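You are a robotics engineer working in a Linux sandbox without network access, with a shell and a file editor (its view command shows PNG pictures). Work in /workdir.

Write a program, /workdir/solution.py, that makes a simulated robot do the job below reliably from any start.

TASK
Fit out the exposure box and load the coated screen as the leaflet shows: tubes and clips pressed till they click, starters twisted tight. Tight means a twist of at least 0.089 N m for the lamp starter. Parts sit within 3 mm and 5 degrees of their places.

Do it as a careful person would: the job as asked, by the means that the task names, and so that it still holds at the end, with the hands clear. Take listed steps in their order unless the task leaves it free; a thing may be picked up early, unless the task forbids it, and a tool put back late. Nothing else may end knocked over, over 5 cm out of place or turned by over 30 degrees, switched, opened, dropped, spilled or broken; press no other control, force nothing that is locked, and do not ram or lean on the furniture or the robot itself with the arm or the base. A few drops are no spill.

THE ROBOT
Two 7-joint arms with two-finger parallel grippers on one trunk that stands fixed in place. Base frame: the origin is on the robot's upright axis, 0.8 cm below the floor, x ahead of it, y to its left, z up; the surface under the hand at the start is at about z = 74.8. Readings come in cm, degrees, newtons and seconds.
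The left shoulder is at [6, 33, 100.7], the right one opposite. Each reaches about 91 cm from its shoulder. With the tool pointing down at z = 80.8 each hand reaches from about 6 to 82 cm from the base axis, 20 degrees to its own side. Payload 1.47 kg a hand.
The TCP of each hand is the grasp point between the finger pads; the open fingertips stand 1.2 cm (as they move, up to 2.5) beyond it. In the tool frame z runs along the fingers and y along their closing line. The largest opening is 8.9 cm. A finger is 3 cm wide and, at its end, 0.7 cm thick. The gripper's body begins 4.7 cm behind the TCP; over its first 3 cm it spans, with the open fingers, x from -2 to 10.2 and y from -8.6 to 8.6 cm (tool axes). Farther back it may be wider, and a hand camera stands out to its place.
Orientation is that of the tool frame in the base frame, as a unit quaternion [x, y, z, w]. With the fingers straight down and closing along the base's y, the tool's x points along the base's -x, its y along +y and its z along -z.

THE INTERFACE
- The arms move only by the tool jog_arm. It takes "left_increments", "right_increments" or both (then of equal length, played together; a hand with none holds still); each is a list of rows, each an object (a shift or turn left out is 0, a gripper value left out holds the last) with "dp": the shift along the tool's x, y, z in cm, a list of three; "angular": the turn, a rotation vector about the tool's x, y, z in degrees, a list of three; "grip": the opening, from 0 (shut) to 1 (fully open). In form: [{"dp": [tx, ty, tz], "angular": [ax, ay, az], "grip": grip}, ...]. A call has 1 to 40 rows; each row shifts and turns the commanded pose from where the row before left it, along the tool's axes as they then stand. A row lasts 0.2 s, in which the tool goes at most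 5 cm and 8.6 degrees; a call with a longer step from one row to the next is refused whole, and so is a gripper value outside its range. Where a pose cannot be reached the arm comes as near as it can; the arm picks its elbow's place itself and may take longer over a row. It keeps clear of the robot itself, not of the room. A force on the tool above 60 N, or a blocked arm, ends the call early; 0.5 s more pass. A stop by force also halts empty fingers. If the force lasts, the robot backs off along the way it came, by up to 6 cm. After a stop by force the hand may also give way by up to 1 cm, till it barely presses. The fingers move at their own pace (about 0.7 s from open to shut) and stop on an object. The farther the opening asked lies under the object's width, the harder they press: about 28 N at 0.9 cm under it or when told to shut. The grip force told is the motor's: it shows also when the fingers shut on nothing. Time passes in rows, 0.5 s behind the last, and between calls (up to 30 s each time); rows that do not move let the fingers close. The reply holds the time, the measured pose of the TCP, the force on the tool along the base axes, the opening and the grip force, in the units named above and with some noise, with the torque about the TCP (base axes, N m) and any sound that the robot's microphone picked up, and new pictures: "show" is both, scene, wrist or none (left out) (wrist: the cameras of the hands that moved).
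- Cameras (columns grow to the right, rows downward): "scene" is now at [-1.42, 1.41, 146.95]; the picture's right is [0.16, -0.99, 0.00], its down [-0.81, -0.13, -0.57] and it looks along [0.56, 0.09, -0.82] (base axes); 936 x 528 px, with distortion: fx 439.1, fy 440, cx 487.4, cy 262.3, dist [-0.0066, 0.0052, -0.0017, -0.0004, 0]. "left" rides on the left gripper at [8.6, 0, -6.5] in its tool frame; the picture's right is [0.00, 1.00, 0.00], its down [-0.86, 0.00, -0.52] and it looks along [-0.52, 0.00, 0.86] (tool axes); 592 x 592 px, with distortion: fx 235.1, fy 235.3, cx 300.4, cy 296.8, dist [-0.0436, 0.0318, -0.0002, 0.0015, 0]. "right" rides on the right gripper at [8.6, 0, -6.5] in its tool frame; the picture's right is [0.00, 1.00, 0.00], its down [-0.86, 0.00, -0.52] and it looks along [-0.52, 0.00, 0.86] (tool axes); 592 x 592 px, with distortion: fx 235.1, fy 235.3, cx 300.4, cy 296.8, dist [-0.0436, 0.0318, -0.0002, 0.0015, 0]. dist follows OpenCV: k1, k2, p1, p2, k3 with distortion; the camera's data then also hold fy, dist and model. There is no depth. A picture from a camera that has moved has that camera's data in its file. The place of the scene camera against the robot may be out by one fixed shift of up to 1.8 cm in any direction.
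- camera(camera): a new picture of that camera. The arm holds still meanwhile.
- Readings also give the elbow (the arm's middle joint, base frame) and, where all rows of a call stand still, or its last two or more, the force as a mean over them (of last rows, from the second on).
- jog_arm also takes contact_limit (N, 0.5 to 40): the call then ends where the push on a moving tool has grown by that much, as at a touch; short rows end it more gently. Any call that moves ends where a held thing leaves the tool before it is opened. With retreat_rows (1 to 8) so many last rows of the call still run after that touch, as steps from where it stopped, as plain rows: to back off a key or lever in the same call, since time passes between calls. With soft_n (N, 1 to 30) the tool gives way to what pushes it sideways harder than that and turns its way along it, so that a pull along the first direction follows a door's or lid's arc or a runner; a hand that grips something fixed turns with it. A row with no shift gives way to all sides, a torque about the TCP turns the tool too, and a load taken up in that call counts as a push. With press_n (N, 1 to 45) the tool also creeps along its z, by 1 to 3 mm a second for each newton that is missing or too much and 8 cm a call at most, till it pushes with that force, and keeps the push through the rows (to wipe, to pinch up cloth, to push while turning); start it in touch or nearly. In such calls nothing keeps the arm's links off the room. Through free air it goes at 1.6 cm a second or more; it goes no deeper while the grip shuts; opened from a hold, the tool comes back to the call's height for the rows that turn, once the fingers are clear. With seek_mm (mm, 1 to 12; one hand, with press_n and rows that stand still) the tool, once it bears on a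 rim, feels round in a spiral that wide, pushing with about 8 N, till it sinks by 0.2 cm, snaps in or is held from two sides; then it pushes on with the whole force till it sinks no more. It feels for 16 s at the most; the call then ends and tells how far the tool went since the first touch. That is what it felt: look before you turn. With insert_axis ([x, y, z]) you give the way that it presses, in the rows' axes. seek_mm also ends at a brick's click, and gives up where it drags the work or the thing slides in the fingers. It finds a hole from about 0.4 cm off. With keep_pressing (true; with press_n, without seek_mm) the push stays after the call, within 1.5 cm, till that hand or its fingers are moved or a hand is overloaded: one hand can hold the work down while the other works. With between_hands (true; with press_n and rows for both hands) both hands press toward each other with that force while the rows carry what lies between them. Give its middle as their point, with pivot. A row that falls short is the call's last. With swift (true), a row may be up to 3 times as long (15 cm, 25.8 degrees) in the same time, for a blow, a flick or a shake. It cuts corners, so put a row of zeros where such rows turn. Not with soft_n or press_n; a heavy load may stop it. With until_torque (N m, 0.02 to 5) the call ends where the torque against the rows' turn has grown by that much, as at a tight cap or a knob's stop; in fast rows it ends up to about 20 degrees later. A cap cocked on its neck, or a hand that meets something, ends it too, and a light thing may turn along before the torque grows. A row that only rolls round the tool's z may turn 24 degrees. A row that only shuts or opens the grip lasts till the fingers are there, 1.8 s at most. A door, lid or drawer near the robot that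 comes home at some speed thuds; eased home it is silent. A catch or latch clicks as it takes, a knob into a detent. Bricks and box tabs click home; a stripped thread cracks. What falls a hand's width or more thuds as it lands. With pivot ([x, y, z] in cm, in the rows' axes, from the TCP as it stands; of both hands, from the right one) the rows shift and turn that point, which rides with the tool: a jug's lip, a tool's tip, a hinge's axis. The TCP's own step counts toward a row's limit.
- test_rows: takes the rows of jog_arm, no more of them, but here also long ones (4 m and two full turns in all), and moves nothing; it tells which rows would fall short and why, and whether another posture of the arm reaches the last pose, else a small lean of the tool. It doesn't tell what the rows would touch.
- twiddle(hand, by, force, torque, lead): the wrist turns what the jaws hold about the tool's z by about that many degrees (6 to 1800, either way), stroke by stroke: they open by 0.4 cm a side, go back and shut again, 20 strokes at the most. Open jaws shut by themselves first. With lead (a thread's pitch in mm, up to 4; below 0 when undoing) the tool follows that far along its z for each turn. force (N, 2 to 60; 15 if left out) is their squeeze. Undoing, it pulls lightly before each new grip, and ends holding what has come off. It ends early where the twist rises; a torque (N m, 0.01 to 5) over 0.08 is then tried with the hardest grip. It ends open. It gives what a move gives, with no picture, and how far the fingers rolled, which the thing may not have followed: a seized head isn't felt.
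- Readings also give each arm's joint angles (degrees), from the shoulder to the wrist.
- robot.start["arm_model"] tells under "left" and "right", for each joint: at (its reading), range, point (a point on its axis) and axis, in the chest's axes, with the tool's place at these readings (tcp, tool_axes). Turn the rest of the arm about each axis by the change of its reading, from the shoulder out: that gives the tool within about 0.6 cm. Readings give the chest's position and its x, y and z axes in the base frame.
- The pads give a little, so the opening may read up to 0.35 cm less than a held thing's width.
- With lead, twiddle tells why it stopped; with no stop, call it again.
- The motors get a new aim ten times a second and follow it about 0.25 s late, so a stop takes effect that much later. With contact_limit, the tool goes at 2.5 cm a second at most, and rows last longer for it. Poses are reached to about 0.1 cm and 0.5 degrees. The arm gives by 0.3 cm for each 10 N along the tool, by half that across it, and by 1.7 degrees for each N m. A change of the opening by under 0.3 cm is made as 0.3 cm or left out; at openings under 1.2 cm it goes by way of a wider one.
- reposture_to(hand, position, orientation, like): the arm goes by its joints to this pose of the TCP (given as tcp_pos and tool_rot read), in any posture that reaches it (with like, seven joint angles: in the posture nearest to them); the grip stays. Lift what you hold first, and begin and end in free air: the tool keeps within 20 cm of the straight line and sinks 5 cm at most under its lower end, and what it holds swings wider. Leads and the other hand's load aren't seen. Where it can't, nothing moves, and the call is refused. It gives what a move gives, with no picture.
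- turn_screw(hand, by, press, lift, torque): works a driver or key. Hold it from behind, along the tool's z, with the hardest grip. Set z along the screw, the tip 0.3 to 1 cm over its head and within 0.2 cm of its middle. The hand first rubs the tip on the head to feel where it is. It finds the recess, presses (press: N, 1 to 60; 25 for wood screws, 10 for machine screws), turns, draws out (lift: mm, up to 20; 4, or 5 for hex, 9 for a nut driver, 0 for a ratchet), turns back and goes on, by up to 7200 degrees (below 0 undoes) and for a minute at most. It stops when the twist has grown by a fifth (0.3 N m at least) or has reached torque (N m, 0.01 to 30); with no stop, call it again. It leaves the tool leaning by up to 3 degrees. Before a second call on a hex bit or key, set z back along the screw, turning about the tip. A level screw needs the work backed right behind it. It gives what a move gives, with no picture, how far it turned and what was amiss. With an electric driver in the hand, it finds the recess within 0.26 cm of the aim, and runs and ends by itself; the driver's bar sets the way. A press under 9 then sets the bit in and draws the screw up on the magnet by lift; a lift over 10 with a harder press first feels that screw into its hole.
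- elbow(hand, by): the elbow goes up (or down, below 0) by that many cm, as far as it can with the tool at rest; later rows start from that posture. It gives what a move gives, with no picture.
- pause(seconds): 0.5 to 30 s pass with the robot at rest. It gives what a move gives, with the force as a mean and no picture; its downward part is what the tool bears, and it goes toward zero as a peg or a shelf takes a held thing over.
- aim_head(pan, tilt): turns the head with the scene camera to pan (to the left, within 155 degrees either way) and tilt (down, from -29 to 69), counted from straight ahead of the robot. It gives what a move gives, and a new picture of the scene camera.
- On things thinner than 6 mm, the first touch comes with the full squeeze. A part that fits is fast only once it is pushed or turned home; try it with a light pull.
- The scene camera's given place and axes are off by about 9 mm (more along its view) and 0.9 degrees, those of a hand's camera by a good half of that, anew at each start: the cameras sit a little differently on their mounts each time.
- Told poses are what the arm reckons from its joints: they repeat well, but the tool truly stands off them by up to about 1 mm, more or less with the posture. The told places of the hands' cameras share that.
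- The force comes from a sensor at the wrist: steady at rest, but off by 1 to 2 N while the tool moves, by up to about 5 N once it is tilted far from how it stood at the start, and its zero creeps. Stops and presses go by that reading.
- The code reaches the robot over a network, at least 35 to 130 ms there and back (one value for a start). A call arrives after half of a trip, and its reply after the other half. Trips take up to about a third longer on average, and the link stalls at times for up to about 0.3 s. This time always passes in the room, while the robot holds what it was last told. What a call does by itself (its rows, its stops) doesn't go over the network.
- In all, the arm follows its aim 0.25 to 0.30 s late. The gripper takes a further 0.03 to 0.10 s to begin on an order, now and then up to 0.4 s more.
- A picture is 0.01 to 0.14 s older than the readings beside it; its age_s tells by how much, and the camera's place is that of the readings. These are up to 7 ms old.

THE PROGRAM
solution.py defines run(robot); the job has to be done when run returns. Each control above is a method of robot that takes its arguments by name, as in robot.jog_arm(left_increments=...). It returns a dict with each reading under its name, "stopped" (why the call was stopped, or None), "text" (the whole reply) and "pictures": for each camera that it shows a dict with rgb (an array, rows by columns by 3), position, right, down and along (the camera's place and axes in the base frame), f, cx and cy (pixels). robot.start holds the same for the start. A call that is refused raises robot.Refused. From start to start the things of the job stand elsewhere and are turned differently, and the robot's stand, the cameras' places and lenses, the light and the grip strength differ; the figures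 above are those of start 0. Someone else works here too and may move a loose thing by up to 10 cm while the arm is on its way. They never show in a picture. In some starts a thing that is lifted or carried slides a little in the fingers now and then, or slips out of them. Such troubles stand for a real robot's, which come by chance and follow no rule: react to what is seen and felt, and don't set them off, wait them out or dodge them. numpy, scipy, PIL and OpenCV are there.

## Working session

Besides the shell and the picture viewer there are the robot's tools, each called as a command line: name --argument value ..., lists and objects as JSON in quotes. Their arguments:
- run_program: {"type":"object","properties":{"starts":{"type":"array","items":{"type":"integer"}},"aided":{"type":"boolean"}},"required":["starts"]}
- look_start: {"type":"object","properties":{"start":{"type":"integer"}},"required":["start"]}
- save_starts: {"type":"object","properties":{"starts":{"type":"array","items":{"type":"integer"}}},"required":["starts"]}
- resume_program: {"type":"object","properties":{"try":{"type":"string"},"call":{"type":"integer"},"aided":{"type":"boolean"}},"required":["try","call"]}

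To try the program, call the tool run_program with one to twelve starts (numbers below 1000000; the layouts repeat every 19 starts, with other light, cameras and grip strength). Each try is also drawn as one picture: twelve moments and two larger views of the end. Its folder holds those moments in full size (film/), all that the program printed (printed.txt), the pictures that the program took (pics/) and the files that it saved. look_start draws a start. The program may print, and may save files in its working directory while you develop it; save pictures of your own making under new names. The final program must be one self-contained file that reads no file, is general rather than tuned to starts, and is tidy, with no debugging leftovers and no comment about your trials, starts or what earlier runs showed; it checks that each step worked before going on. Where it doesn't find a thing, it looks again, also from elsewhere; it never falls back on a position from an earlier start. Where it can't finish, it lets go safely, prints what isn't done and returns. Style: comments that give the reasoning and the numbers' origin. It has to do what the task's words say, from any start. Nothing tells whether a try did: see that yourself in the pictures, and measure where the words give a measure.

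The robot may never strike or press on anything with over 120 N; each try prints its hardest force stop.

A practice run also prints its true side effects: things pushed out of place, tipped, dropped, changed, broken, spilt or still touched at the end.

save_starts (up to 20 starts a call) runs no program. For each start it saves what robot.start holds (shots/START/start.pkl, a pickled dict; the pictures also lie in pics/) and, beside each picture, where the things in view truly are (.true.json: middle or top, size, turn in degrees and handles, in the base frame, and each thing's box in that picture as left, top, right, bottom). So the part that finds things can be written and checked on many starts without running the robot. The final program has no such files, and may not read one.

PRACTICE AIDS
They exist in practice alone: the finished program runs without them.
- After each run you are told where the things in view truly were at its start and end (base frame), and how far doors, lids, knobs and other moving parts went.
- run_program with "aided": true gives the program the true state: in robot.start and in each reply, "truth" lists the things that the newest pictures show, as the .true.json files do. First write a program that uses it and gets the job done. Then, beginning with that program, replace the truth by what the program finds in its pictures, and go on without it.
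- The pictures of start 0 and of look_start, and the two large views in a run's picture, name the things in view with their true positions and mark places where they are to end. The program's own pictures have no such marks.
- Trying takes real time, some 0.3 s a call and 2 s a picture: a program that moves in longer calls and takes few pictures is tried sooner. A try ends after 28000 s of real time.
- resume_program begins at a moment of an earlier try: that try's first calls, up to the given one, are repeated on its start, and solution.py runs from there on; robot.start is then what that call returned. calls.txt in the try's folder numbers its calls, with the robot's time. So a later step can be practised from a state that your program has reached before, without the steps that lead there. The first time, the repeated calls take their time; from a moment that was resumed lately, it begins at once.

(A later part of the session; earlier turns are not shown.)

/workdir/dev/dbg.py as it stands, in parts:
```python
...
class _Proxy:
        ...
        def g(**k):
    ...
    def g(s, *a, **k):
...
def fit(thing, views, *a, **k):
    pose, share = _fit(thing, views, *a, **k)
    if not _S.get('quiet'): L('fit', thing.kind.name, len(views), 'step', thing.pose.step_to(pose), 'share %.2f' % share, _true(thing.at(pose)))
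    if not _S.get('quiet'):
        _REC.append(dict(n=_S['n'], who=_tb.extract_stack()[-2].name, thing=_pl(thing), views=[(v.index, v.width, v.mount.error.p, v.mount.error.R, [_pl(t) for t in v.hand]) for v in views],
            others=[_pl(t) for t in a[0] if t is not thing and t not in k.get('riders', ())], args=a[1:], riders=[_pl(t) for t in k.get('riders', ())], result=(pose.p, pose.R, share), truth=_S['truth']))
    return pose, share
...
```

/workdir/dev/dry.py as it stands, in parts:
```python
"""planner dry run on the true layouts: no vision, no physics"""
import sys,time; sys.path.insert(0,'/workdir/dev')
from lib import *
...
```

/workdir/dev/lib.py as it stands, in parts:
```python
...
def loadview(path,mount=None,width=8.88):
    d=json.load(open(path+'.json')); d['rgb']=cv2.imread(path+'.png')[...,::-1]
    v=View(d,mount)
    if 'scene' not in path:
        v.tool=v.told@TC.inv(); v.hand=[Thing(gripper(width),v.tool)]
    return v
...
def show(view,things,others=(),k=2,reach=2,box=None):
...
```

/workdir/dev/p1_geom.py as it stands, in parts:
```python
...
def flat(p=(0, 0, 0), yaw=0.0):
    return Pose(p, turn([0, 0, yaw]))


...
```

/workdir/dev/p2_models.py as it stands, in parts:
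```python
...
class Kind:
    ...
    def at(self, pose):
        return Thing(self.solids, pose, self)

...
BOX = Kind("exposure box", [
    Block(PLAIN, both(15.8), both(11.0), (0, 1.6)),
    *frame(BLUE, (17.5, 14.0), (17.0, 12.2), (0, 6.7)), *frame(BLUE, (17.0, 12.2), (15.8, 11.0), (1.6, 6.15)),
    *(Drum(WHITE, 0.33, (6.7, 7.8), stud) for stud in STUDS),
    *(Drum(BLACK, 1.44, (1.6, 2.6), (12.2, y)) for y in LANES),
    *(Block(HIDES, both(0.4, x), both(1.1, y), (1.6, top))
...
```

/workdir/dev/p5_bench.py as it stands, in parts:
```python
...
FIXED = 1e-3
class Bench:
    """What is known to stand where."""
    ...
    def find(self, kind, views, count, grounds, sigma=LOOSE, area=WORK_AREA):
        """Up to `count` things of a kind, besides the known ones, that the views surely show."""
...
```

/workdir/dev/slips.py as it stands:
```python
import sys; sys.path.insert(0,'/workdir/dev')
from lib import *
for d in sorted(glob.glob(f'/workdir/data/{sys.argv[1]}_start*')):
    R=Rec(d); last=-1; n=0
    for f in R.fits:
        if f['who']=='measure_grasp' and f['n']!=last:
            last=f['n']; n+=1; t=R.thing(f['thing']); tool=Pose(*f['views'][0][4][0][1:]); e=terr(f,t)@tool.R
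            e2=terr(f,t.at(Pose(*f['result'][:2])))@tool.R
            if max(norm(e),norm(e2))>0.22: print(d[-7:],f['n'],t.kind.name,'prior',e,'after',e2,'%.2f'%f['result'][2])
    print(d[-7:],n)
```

View /workdir/tmp/a.png

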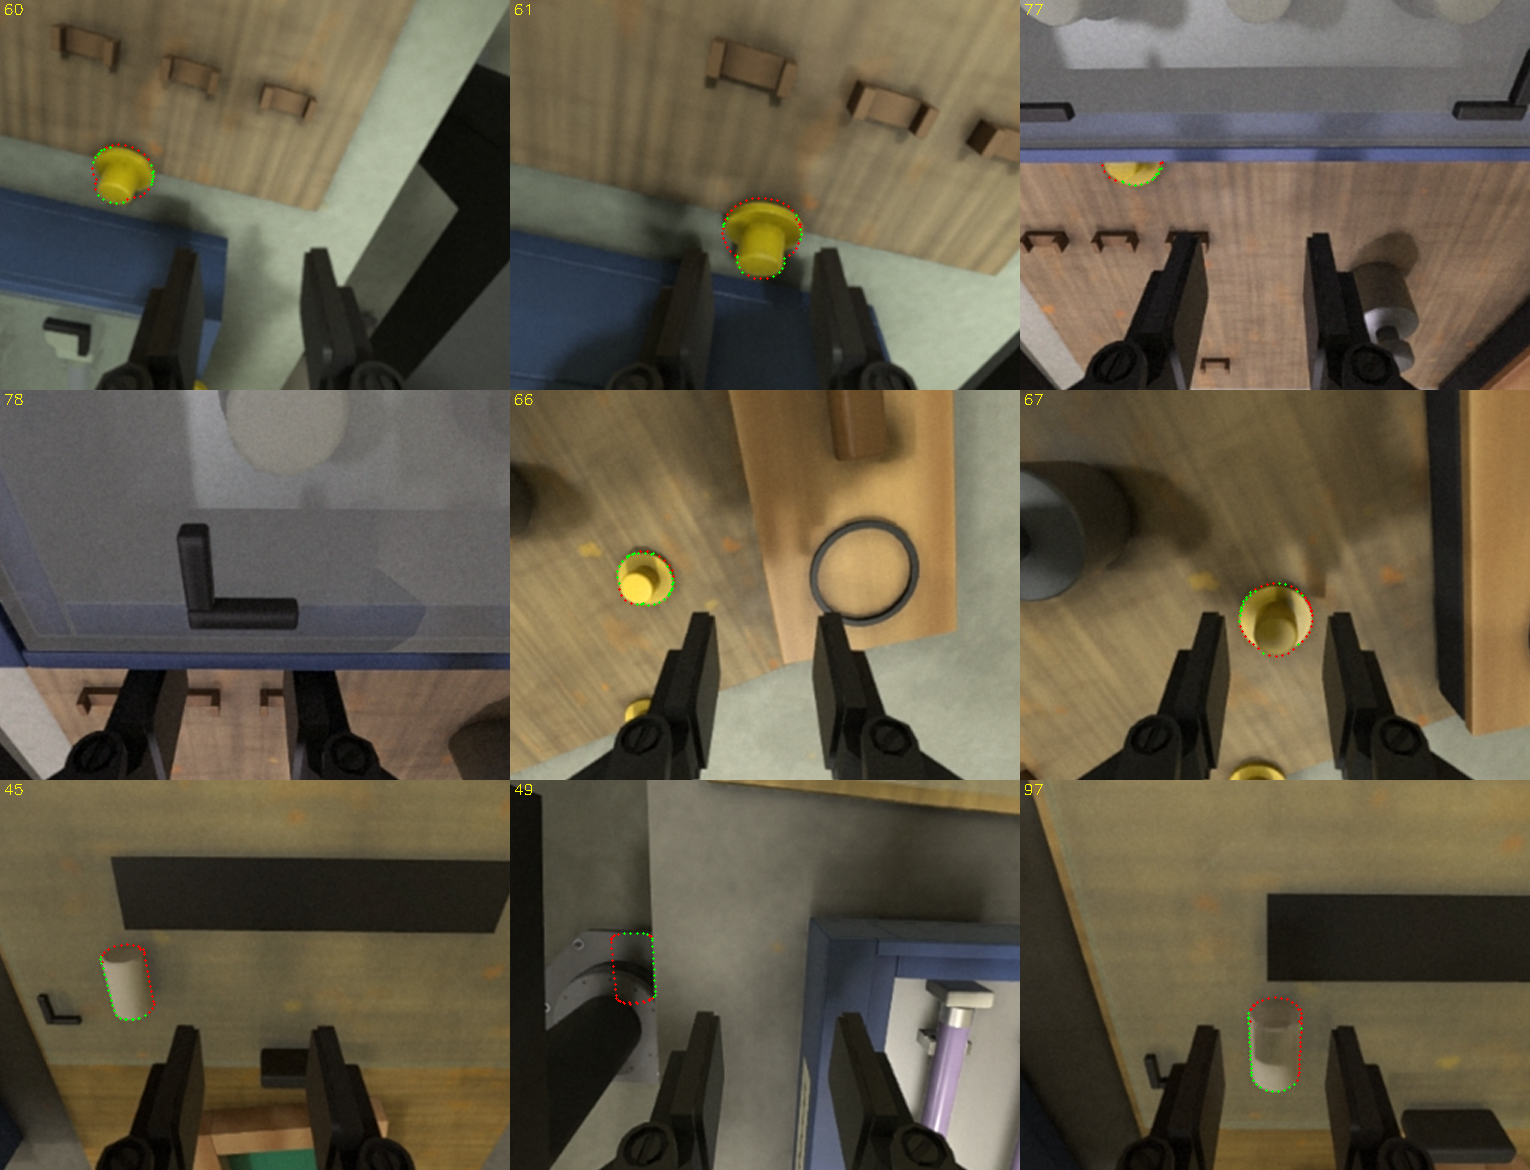

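```bash
cd /workdir && sed -n 118,275p data/025_start29/log.txt | grep -v "in hand\|fit exposure\|close_on\|=> w\|press\|click\|empty_hands\|review" | sed 's/acr.*//; s/pan\[.*sta/... sta/' | cut -c1-210
```

```text
[270 454 p36]     STOPPED jog_arm  it sank and bears again, or is held from two sides; the commanded pos
[270 454 p36]     TEXT the right tool went since the first touch: [-0.02, 0.1, 0.0]
[270 454 p36]     seek: ['the right tool went since the first touch: [-0.02, 0.1, 0.0]', 'stopped in row 3 (right hand): it sank and bears again, or is held from two sides; the commanded pose is now the measure
[271 455 p36]    => False off [-0.01 -0.09 -0.09] F [-0.47 -0.75  0.51] M [ 0.14 -0.21  0.  ] 8:0.01 16:0.01 24:0.01 32:-0.01 40:-0.00 48:0.01 56:0.02 64:0.01 72:0.00 75:-0.00 78:0.01 81:0.00 84:0.00 87:-0.01 9
[271 455 p36]   lift_out right 
[277 463 p36]    => True
[277 463 p36]   turn_over right
[277 463 p36]    hand_over right 
[287 483 p37]    set_down opt(left c1.0 lean0 op3.7 [45.54 56.16 76.9 ])
[304 513 p39]  pick lamp starter@[57.99  6.29 76.17] opt(left c0.8 lean8 op3.7 [57.99  6.29 76.17])
[306 521 p40]   fit lamp starter 1 step [ 0.02 -0.01 -0.01 -0.54 -0.15  0.44] share 1.00 err [ 0.01 -0.02  0.07] tilt 100
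[308 526 p41]   fit lamp starter 1 step [-0.01 -0.01 -0.01 -0.84 -0.28  0.4 ] share 0.94 err [ 0.   -0.03  0.06] tilt 100
[308 526 p41]   fit lamp starter 2 step [-0.    0.01 -0.01 -0.56 -0.22  0.05] share 0.96 err [-0.   -0.02  0.05] tilt 100
[318 536 p41]  hand_over left 
[328 558 p42]  place opt(right c1.2 lean0 op2.7 [46.8  13.   78.69]) P[12.2 -6.2  3.9]
[338 576 p44]   seat_starter right P[46.83 13.   81.45]
[363 606 p44]    => True off [-0.08 -0.02 -0.06] F [-0.21 -0.92  3.51] M [ 0.12 -0.    0.29] 8:0.01 16:0.01 24:0.01 32:0.01 40:0.01 48:0.00 56:0.00 64:0.02 72:0.04 75:0.05 78:0.04 81:0.05 84:0.07 85:0.08 86:0.0
[365 608 p44]  pick lamp starter@[45.54 56.18 76.99] opt(left c2.7 lean0 op3.7 [45.54 56.18 76.99])
[369 623 p45]   fit lamp starter 1 step [-0.03  0.19 -0.   -0.01  0.12  0.15] share 0.44 err [-0.09 -0.03 -0.02] tilt 90
[369 623 p45]   TROUBLE the lamp starter is not where it was
[369 623 p45]  look_again lamp starter
[376 644 p48]    fit 
[376 644 p48]    find lamp starter 1 [0.53 0.53 0.47 0.44 0.43 0.37 0.32]
[376 644 p48]    => scr[71.6 68.6 75.4] ... sta[26.8 36.9 76. ]
[376 644 p48]  pick lamp starter@[26.77 36.89 76.  ] opt(right c2.3 lean15 op3.7 [26.77 36.89 76.  ])
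[380 665 p49]   fit lamp starter 1 step [-0.61  0.44  0.   -0.17 -0.03 -1.48] share 0.39 err [-19.44 -19.07  -1.  ] tilt 90
[380 665 p49]   TROUBLE the lamp starter is not where it was
[380 665 p49]  look_again lamp starter
[388 688 p52]    find lamp starter 0 [0.29 0.27 0.26 0.26 0.26 0.25 0.24]
[388 688 p52]    => scr[71.6 68.6 75.4] pan[40.5 65.8 75.3] pad[72.6 -8.7 75.4] cli[ 57.2 -15.7  75.4] cli[ 71.3 -31.8  74.8] cli[ 63.3 -14.3  75.4] cli[ 60.2 -23.2  75.3] wei[62.1  1.3 75.5] wei[62.6 -6.6 75.5
[418 767 p66]    fit coated screen 4 step [-0.05 -0.06  0.03 -0.01  0.06 -0.06] share 0.70 err [-0.11 -0.01  0.01]
[418 767 p66]    fit 
[418 767 p66]    fit pane clip 9 step [-0.03  0.02  0.02 -1.96 -0.28  0.01] share 0.83 err [-0.03  0.09  0.04]
[418 767 p66]    fit pane clip 7 step [-0.02 -0.   -0.02 -0.19  0.09  0.01] share 0.77 err [-0.07  0.05 -0.01]
[418 767 p66]    fit pane clip 8 step [-0.01  0.01 -0.01 -1.92 -1.41  0.01] share 0.81 err [-0.07  0.11  0.03]
[418 767 p66]    fit pane clip 7 step [-0.01 -0.02  0.01 -0.4  -0.71  0.01] share 0.70 err [-0.01  0.08 -0.01]
[418 767 p66]    fit steel weight 9 step [-0.02  0.04  0.01  0.67 -0.2   0.02] share 0.63 err [-0.09 -0.    0.14]
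[418 767 p66]    fit steel weight 9 step [-0.02 -0.01 -0.04  0.95 -0.12  0.02] share 0.57 err [-0.04  0.02  0.09]
[418 767 p66]    find lamp starter 0 [0.5  0.44 0.42 0.32 0.29 0.25 0.22]
[418 767 p66]    => scr[71.6 68.6 75.4] pan[40.5 65.9 75.3] pad[72.6 -8.7 75.4] cli[ 57.2 -15.6  75.4] cli[ 71.3 -31.8  74.7] cli[ 63.3 -14.3  75.4] cli[ 60.2 -23.2  75.3] wei[62.1  1.3 75.5] wei[62.6 -6.6 75.5
[418 767 p66]  look_again lamp starter
[425 793 p69]    find lamp starter 0 [0.34 0.33 0.31 0.3  0.26 0.25 0.24]
[425 793 p69]    => scr[71.6 68.6 75.4] pan[40.5 65.9 75.3] pad[72.6 -8.7 75.4] cli[ 57.2 -15.6  75.4] cli[ 71.3 -31.8  74.7] cli[ 63.3 -14.3  75.4] cli[ 60.2 -23.2  75.3] wei[62.1  1.3 75.5] wei[62.6 -6.6 75.5
[456 874 p83]    fit coated screen 4 step [-0.02  0.    0.01 -0.14 -0.02  0.01] share 0.70 err [-0.13 -0.01  0.02]
[456 874 p83]    fit 
[456 874 p83]    fit pane clip 9 step [-0.01 -0.01  0.02 -1.47 -0.27  0.01] share 0.82 err [-0.04  0.07  0.06]
[456 874 p83]    fit pane clip 7 step [ 0.    0.02  0.    0.5  -0.29  0.01] share 0.78 err [-0.07  0.06 -0.01]
[456 874 p83]    fit pane clip 8 step [-0.01 -0.    0.02 -1.47 -1.29  0.01] share 0.83 err [-0.08  0.09  0.06]
[456 874 p83]    fit pane clip 7 step [-0.    0.02  0.02  0.29 -1.18  0.01] share 0.71 err [-0.02  0.09  0.  ]
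[456 874 p83]    fit steel weight 9 step [-0.   -0.02  0.04  0.44 -0.21  0.02] share 0.62 err [-0.09 -0.01  0.17]
[456 874 p83]    fit steel weight 9 step [-0.03 -0.01  0.03  0.88 -0.01  0.02] share 0.57 err [-0.06  0.02  0.12]
[456 874 p83]    find lamp starter 1 [0.5  0.49 0.47 0.37 0.32 0.27 0.25]
[456 874 p83]    => scr[71.6 68.6 75.4] ... sta[45.5 56.5 76.9]
[456 874 p83]  pick lamp starter@[45.52 56.47 76.9 ] opt(left c0.9 lean0 op3.7 [45.52 56.47 76.9 ])
[459 892 p84]   fit lamp starter 1 step [-0.04 -0.16  0.   -0.01  0.2   0.58] share 0.52 err [-0.12 -0.09 -0.09] tilt 90
[461 897 p85]   fit lamp starter 1 step [-0.04  0.05 -0.    0.01 -0.1  -0.06] share 0.62 err [-0.16 -0.05 -0.09] tilt 90
[461 897 p85]   fit lamp starter 2 step [ 0.09  0.    0.08  0.01 -0.05  0.15] share 0.58 err [-0.06 -0.04 -0.01] tilt 90
[471 908 p85]  hand_over left 
[481 928 p86]  place opt(right c1.2 lean0 op2.7 [52.96 13.75 78.67]) P[12.2  0.   3.9]
[491 947 p88]   seat_starter right P[52.95 13.83 81.44]
[522 983 p88]    feel_for_hole right 8.00
[523 1000 p88]     TEXT the right tool went since the first touch: [-0.04, 0.31, 0.03]
[523 1000 p88]     seek: ['the right tool went since the first touch: [-0.04, 0.31, 0.03]']
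[524 1001 p88]    => False off [ 0.01  0.11 -0.02] F [ -0.3  -14.1   10.75] M [-0.13  0.02  0.02] 8:0.01 16:0.01 24:-0.00 32:0.01 40:0.01 48:0.00 55:0.01 64:-0.00 72:0.01 80:0.01 83:0.00 86:-0.00 89:0.01 92:0.0
[524 1001 p88]   lift_out right 
[535 1015 p88]    => True
[543 1029 p90]   seat_starter right P[52.95 13.83 81.46]
[575 1067 p90]    feel_for_hole right 8.00
[576 1084 p90]     TEXT the right tool went since the first touch: [-0.05, 0.03, -0.01]
[576 1084 p90]     seek: ['the right tool went since the first touch: [-0.05, 0.03, -0.01]']
[577 1085 p90]    => False off [-0.01 -0.17 -0.09] F [2.08 0.93 4.91] M [ 0.38 -0.12 -0.01] 8:0.01 16:0.01 24:-0.00 32:-0.00 40:-0.00 48:0.01 56:-0.00 64:-0.00 72:-0.00 80:-0.00 83:-0.01 86:-0.00 89:-0.00 92:-0
[577 1085 p90]   lift_out right 
[587 1098 p90]    => True
[595 1112 p92]   seat_starter right P[52.88 13.95 81.45]
[598 1116 p92]    feel_for_hole right 8.00
[599 1121 p92]     STOPPED jog_arm  it sank and bears again, or is held from two sides; the commanded pos
[599 1121 p92]     TEXT the right tool went since the first touch: [-0.14, -0.01, -0.64]
[599 1121 p92]     seek: ['the right tool went since the first touch: [-0.14, -0.01, -0.64]', 'stopped in row 3 (right hand): it sank and bears again, or is held from two sides; the commanded pose is now the me
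[626 1153 p92]    feel_for_hole right 8.00
[627 1160 p92]     STOPPED jog_arm  it sank and bears again, or is held from two sides; the commanded pos
[627 1160 p92]     TEXT the right tool went since the first touch: [-0.11, -0.18, -0.01]
[627 1160 p92]     seek: ['the right tool went since the first touch: [-0.11, -0.18, -0.01]', 'stopped in row 3 (right hand): it sank and bears again, or is held from two sides; the commanded pose is now the me
[628 1161 p92]    => False off [ 0.1  -0.47 -0.09] F [ 0.41 -0.91  0.29] M [ 0.22 -0.05 -0.02] 8:-0.00 16:-0.00 24:-0.01 32:-0.00 40:-0.01 48:0.01 56:-0.01 64:-0.01 72:-0.00 75:-0.00 78:-0.00 81:-0.01 84:-0.01 
[628 1161 p92]   lift_out right 
[634 1168 p92]    => True
[634 1168 p92]   turn_over right
[634 1168 p92]    hand_over right 
[644 1188 p93]    set_down opt(left c1.0 lean0 op3.7 [45.54 56.18 76.87])
[661 1219 p95]  pick lamp starter@[45.59 56.2  77.04] opt(left c2.4 lean0 op3.7 [45.59 56.2  77.04])
[663 1227 p96]   fit lamp starter 1 step [-0.13  0.43 -0.01 -0.02  0.38  0.33] share 0.50 err [-0.04  0.02  0.03] tilt 90
[665 1232 p97]   fit lamp starter 1 step [-0.04 -0.01 -0.   -0.02  0.29  0.02] share 0.43 err [-0.09  0.01  0.02] tilt 90
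[665 1232 p97]   TROUBLE the lamp starter is not where it was
[665 1232 p97]  look_again lamp starter
```

```bash
cd /workdir && for s in 20 23 25 27 28 29 33; do echo == $s; grep -h "=> .* off .*:" data/025_start$s/log.txt | python3 -c "
import sys,re
for l in sys.stdin:
    t=re.findall(r'(\d+):(-?[\d.]+)',l); print(l.split()[4],' '.join(a+':'+b.replace('0.','.') for a,b in t if int(a)>68 and (int(a)<105 or float(b)>.04)))"; done
```

```text
== 20
True 72:.02 80:.04 83:.05 86:.06 87:.06 88:.06 89:.06 90:.06 90:.22
True 72:.03 75:.03 78:.04 81:.04 84:.04 87:.05 90:.10 90:.42
False 72:-.00 80:.01 83:.01 86:.00 89:.02 92:.02 95:.00 98:.01 101:.01 104:.01
True 72:.02 79:.04 83:.04 86:.04 88:.04 91:.54
== 23
True 72:.02 75:-.00 78:.02 81:.03 84:.04 87:.03 90:.04 92:.19
True 72:-.08 80:-.08 83:-.09 86:-.07 89:-.05 92:.22
True 72:.01 75:.01 78:.01 81:.01 84:.03 87:.03 90:.04 93:.25
== 25
True 72:-.01 75:.04 78:-.01 81:.04 84:.04 87:.03 90:.03 92:.35
True 72:.04 75:.06 76:.05 79:.08 80:.06 81:.06 82:.06 83:.07 84:.07 85:.08 86:.07 87:.07 88:.07 89:.06 90:.07 90:.38
False 72:.00 80:-.00 83:.01 85:.01 89:.00 92:.01 95:-.00 98:-.00 101:.00 104:.00
True 72:.02 80:.04 83:.05 86:.04 89:.06 90:.06 90:.25
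== 27
True 72:.03 80:.01 83:.01 86:.07 87:.07 88:.07 89:.06 90:.07 91:.07 92:.07 92:.20
True 72:.05 80:.07 81:.06 82:.07 83:.06 84:.07 85:.07 86:.07 87:.08 87:.07 89:.05 91:.20
True 72:.04 75:.03 78:.05 81:.06 82:.07 83:.07 84:.07 85:.05 88:.07 89:.08 90:.06 91:.16
== 28
True 72:-.01 80:.03 83:.08 84:.08 85:.09 86:.09 87:.08 88:.08 89:.08 90:.09 91:.09 92:.32
True 72:.04 75:.04 78:.05 81:.07 82:.07 83:.08 84:.08 85:.07 86:.08 87:.08 88:.08 89:.09 90:.09 91:.22
False 72:.01 80:.00 83:.00 86:.00 89:.02 92:.00 95:-.01 98:.01 101:-.01 104:-.01
False 72:.01 75:.01 78:.01 81:.02 84:.01 87:.02 90:.01 93:.01 96:.02 99:.01 102:.02
False 72:.02 75:.01 78:.02 81:.02 84:.02 87:.01 90:.01 93:.02 96:.01 99:.02 102:.02
False 72:-.00 75:-.00 78:.01 81:-.00 84:.00 87:-.00 90:.01 93:-.00 96:-.01 99:-.00 102:.00
True 72:.02 75:.00 78:.05 81:.07 82:.07 83:.07 84:.07 85:.07 86:.07 87:.06 88:.06 89:.03 91:.28
== 29
True 72:.04 75:.00 78:.05 81:.06 82:.06 83:.08 84:.08 85:-.01 88:.07 89:.07 90:.03 93:.30
False 72:.00 75:-.00 78:.01 81:.00 84:.00 87:-.01 90:-.00 93:-.00 96:.01 99:-.00 102:-.00
True 72:.04 75:.05 78:.04 81:.05 84:.07 85:.08 86:.06 87:.07 88:.06 89:.05 92:.29
False 72:.01 80:.01 83:.00 86:-.00 89:.01 92:.01 95:-.00 98:.01 101:.01 104:-.00
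False 72:-.00 80:-.00 83:-.01 86:-.00 89:-.00 92:-.01 95:-.00 98:-.00 101:-.00 104:.00
False 72:-.00 75:-.00 78:-.00 81:-.01 84:-.01 87:-.00 90:-.00 93:-.01 96:-.01 99:-.00 102:-.00
False 72:.00 75:.00 78:-.01 81:-.01 84:-.01 87:-.00 90:-.01 93:-.01 96:-.01 99:.00 102:-.01
True 72:.00 80:.02 83:.02 86:.03 89:.03 92:.03 95:.05 98:.05 100:.07 102:.05 104:.06 105:.21
== 33
True 72:.04 80:.06 81:.06 82:.06 83:.06 84:.06 85:.06 86:.07 87:.06 88:.01 90:.32
True 72:.02 75:.03 78:.05 81:.05 84:.06 85:.06 86:.05 89:.06 90:.06 91:.33
True 72:.03 75:.05 78:.05 81:.05 84:.07 85:.07 86:.07 87:.06 88:.07 89:.05 92:.34
```

```bash
cd /workdir && export OMP_NUM_THREADS=1 OPENBLAS_NUM_THREADS=1 && python3 dev/slips.py 025 2>&1 | awk '{k=$1" "$3$4; c[k]++; if (c[k]<=5) print}' | cut -c1-130 | head -70
```

```text
start20 437 acrylic pane prior [-0.14 -0.12 -0.53] after [-0.16 -0.1  -0.04] 0.81
start20 645 pane clip prior [-0.31 -0.02 -0.1 ] after [-0.04 -0.02  0.06] 0.76
start20 38
start23 261 lamp starter prior [ 0.19  0.02 -0.28] after [ 0.19  0.02 -0.28] 0.20
start23 263 lamp starter prior [ 0.16  0.06 -0.26] after [ 0.23  0.05 -0.23] 0.78
start23 37
start25 48
start27 343 acrylic pane prior [-0.24 -0.04  0.01] after [-0.19 -0.07 -0.07] 0.87
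start27 577 pane clip prior [-0.18  0.05 -0.01] after [-0.22  0.06 -0.02] 0.54
start27 35
start28 38
start29 992 pane clip prior [-0.11  0.06  0.2 ] after [-0.15  0.05  0.19] 0.60
start29 1167 pane clip prior [-0.12  0.03  0.06] after [-0.38  0.03  0.43] 1.00
start29 1169 pane clip prior [-0.37 -0.06  0.39] after [-0.35 -0.06  0.39] 0.95
start29 1199 pane clip prior [-0.32  0.    0.33] after [-0.32  0.    0.33] 0.90
start29 1201 pane clip prior [-0.31 -0.    0.36] after [-0.32 -0.    0.35] 1.00
start29 114
start31 0
start33 559 coated screen prior [-0.11  0.   -0.33] after [-0.06 -0.   -0.12] 0.70
start33 30
```

```bash
cd /workdir && cat data/025_start31/log.txt; ls data/025_start31/pics; python3 -c "
import cv2,numpy as np,glob
f=sorted(glob.glob('data/025_start31/pics/*scene.png'))
im=[cv2.resize(cv2.imread(g),None,fx=.75,fy=.75) for g in f]
cv2.imwrite('tmp/a.png',np.vstack([np.hstack(im[:2]),np.hstack(im[2:4])]))"
```

```text
[0 0 p0]  survey
[0 0 p0]   reposture P[ 28.6  -55.65 106.3 ]
[1 4 p0]   reposture P[ 28.63  55.6  106.3 ]
[3 8 p1]   find exposure box 0 [0.35 0.18 0.1  0.09 0.07 0.07]
[4 11 p2]   find exposure box 0 [0.33 0.13 0.11 0.1  0.07 0.05]
[5 13 p3]   find exposure box 0 [0.22 0.13 0.1  0.1  0.07 0.06]
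[5 13 p3]   TROUBLE the exposure box is not to be seen
000_left.json
000_left.png
000_right.json
000_right.png
000_scene.json
000_scene.png
004_scene.json
004_scene.png
005_scene.json
005_scene.png
006_scene.json
006_scene.png
```

View /workdir/tmp/a.png

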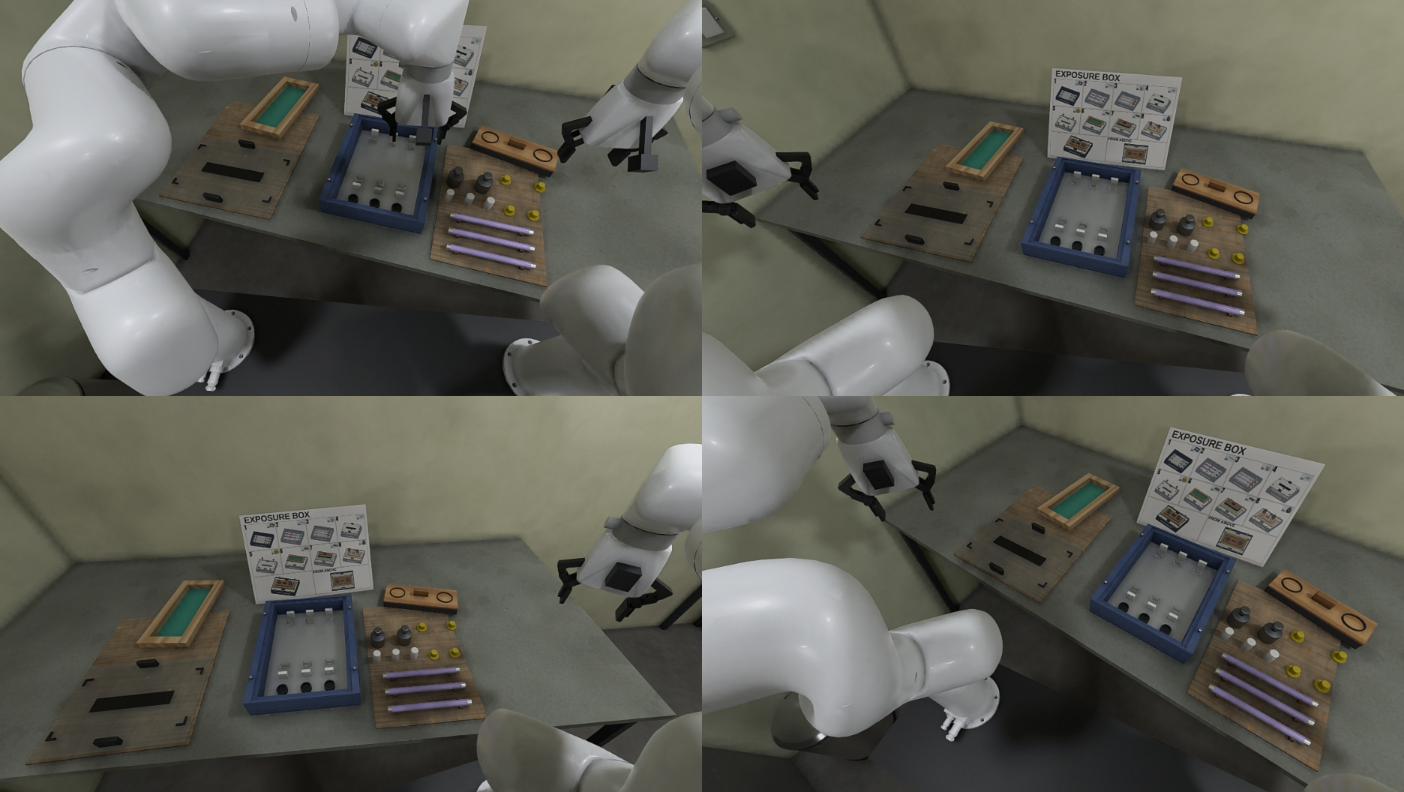

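```bash
cd /workdir && export OMP_NUM_THREADS=1 OPENBLAS_NUM_THREADS=1 && cat > /tmp/b1.py <<'E'
import sys; sys.path.insert(0,'/workdir/dev')
from lib import *
fs=[g[:-4] for g in sorted(glob.glob('/workdir/data/*/*scene.png')+glob.glob('/workdir/data/*/pics/*scene.png')) if '000_' not in g]
for f in fs:
    v=loadview(f); out=f[14:27]
    for sig in ((2,2,.5,FIXED,FIXED,4),(2,2,2,1,1,4)):
        b=Bench(); r=b.find(BOX,[v],1,[0],sig); T=sorted(b.tried,key=lambda t:-t[1])
        out+='  %.2f %.2f %s %.0f'%(T[0][1],T[1][1],T[0][0].p.round(1),T[0][0].yaw)
    p=T[0][0]; out+=' again %.2f flipped %.2f'%tuple(fit(BOX.at(q),[v],[],sig)[1] for q in (p,p@flat(yaw=180)))
    print(out)
    if '31/pics/004' in f: cv2.imwrite('/workdir/tmp/a.png',show(v,[BOX.at(p)],k=4,box=(400,180,620,380)))
E
python3 /tmp/b1.py
```

```text
024_start0/pi  0.82 0.24 [46.4 22.4 75.2] -6  0.86 0.28 [46.1 22.3 75.7] -6 again 0.83 flipped 0.73
024_start20/p  0.89 0.33 [48.7 21.5 74.4] -91  0.89 0.35 [48.7 21.5 74.4] -91 again 0.89 flipped 0.78
024_start22/p  0.74 0.24 [63.2 15.3 74.8] 155  0.82 0.29 [62.8 15.2 75.3] 155 again 0.83 flipped 0.70
024_start25/p  0.42 0.21 [56.9 21.9 74.3] -94  0.83 0.34 [55.4 21.7 76.8] -94 again 0.82 flipped 0.67
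024_start25/p  0.44 0.20 [56.8 21.9 74.3] -94  0.84 0.34 [55.4 21.6 76.7] -94 again 0.84 flipped 0.69
024_start25/p  0.48 0.27 [57.  21.9 74.3] -94  0.85 0.34 [55.5 21.9 76.7] -94 again 0.85 flipped 0.73
025_start20/p  0.89 0.33 [48.7 21.5 74.4] -91  0.89 0.35 [48.7 21.5 74.4] -91 again 0.89 flipped 0.78
025_start23/p  0.78 0.15 [63.4 -1.1 74.7] -11  0.85 0.19 [62.9 -1.1 75.2] -11 again 0.84 flipped 0.75
025_start25/p  0.42 0.21 [56.9 21.9 74.3] -94  0.82 0.35 [55.5 21.7 76.8] -94 again 0.83 flipped 0.70
025_start25/p  0.44 0.19 [56.8 21.9 74.3] -94  0.83 0.34 [55.4 21.6 76.7] -94 again 0.85 flipped 0.69
025_start25/p  0.47 0.26 [57.  21.9 74.3] -94  0.85 0.35 [55.5 21.8 76.7] -94 again 0.84 flipped 0.72
025_start27/p  0.63 0.30 [51.1 18.9 74.4] -92  0.88 0.36 [50.  19.  76.1] -92 again 0.88 flipped 0.75
025_start28/p  0.77 0.29 [50.6 26.8 74.2] -75  0.85 0.29 [50.7 26.9 74. ] -75 again 0.85 flipped 0.70
025_start29/p  0.76 0.33 [52.1 25.8 74.3] -83  0.86 0.37 [51.3 25.6 75.3] -83 again 0.86 flipped 0.76
025_start31/p  0.35 0.18 [57.3  0.6 74.3] 171  0.85 0.20 [55.7  0.8 77.2] 171 again 0.85 flipped 0.72
025_start31/p  0.33 0.13 [56.9  1.1 74.4] 172  0.81 0.23 [55.6  0.6 76.8] 171 again 0.84 flipped 0.70
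025_start31/p  0.22 0.13 [57.7  0.9 74.3] 171  0.82 0.12 [55.9  1.2 77.5] 171 again 0.83 flipped 0.68
025_start33/p  0.69 0.30 [59.  34.6 74.6] -84  0.84 0.33 [58.1 34.4 75.6] -84 again 0.83 flipped 0.69
20/004_scene  0.88 0.33 [48.8 21.5 74.3] -91  0.88 0.34 [48.7 21.5 74.4] -91 again 0.88 flipped 0.76
23/004_scene  0.79 0.28 [63.4 -1.1 74.7] -11  0.85 0.29 [62.9 -1.  75.2] -11 again 0.85 flipped 0.77
29/004_scene  0.76 0.33 [52.1 25.8 74.3] -83  0.84 0.37 [51.3 25.6 75.3] -83 again 0.87 flipped 0.76
30/004_scene  0.46 0.22 [48.6 27.1 74.3] -75  0.85 0.28 [47.6 27.  76.2] -75 again 0.86 flipped 0.73
31/004_scene  0.33 0.13 [57.6  0.7 74.3] 171  0.87 0.13 [56.   1.  77.2] 171 again 0.88 flipped 0.73
32/004_scene  0.78 0.35 [62.4  7.  73.8] -99  0.87 0.37 [62.4  6.9 73.6] -99 again 0.88 flipped 0.76
33/004_scene  0.68 0.28 [59.  34.6 74.6] -84  0.85 0.34 [58.1 34.4 75.7] -84 again 0.82 flipped 0.69
34/004_scene  0.80 0.36 [58.  12.8 74.6] -3  0.83 0.37 [57.8 12.8 74.7] -3 again 0.83 flipped 0.76
35/004_scene  0.85 0.28 [45.8 29.  74.2] -2  0.84 0.29 [45.8 29.  74.1] -2 again 0.83 flipped 0.73
36/004_scene  0.82 0.17 [53.5 23.7 75.3] 17  0.85 0.31 [53.2 23.6 75.7] 17 again 0.87 flipped 0.78
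```

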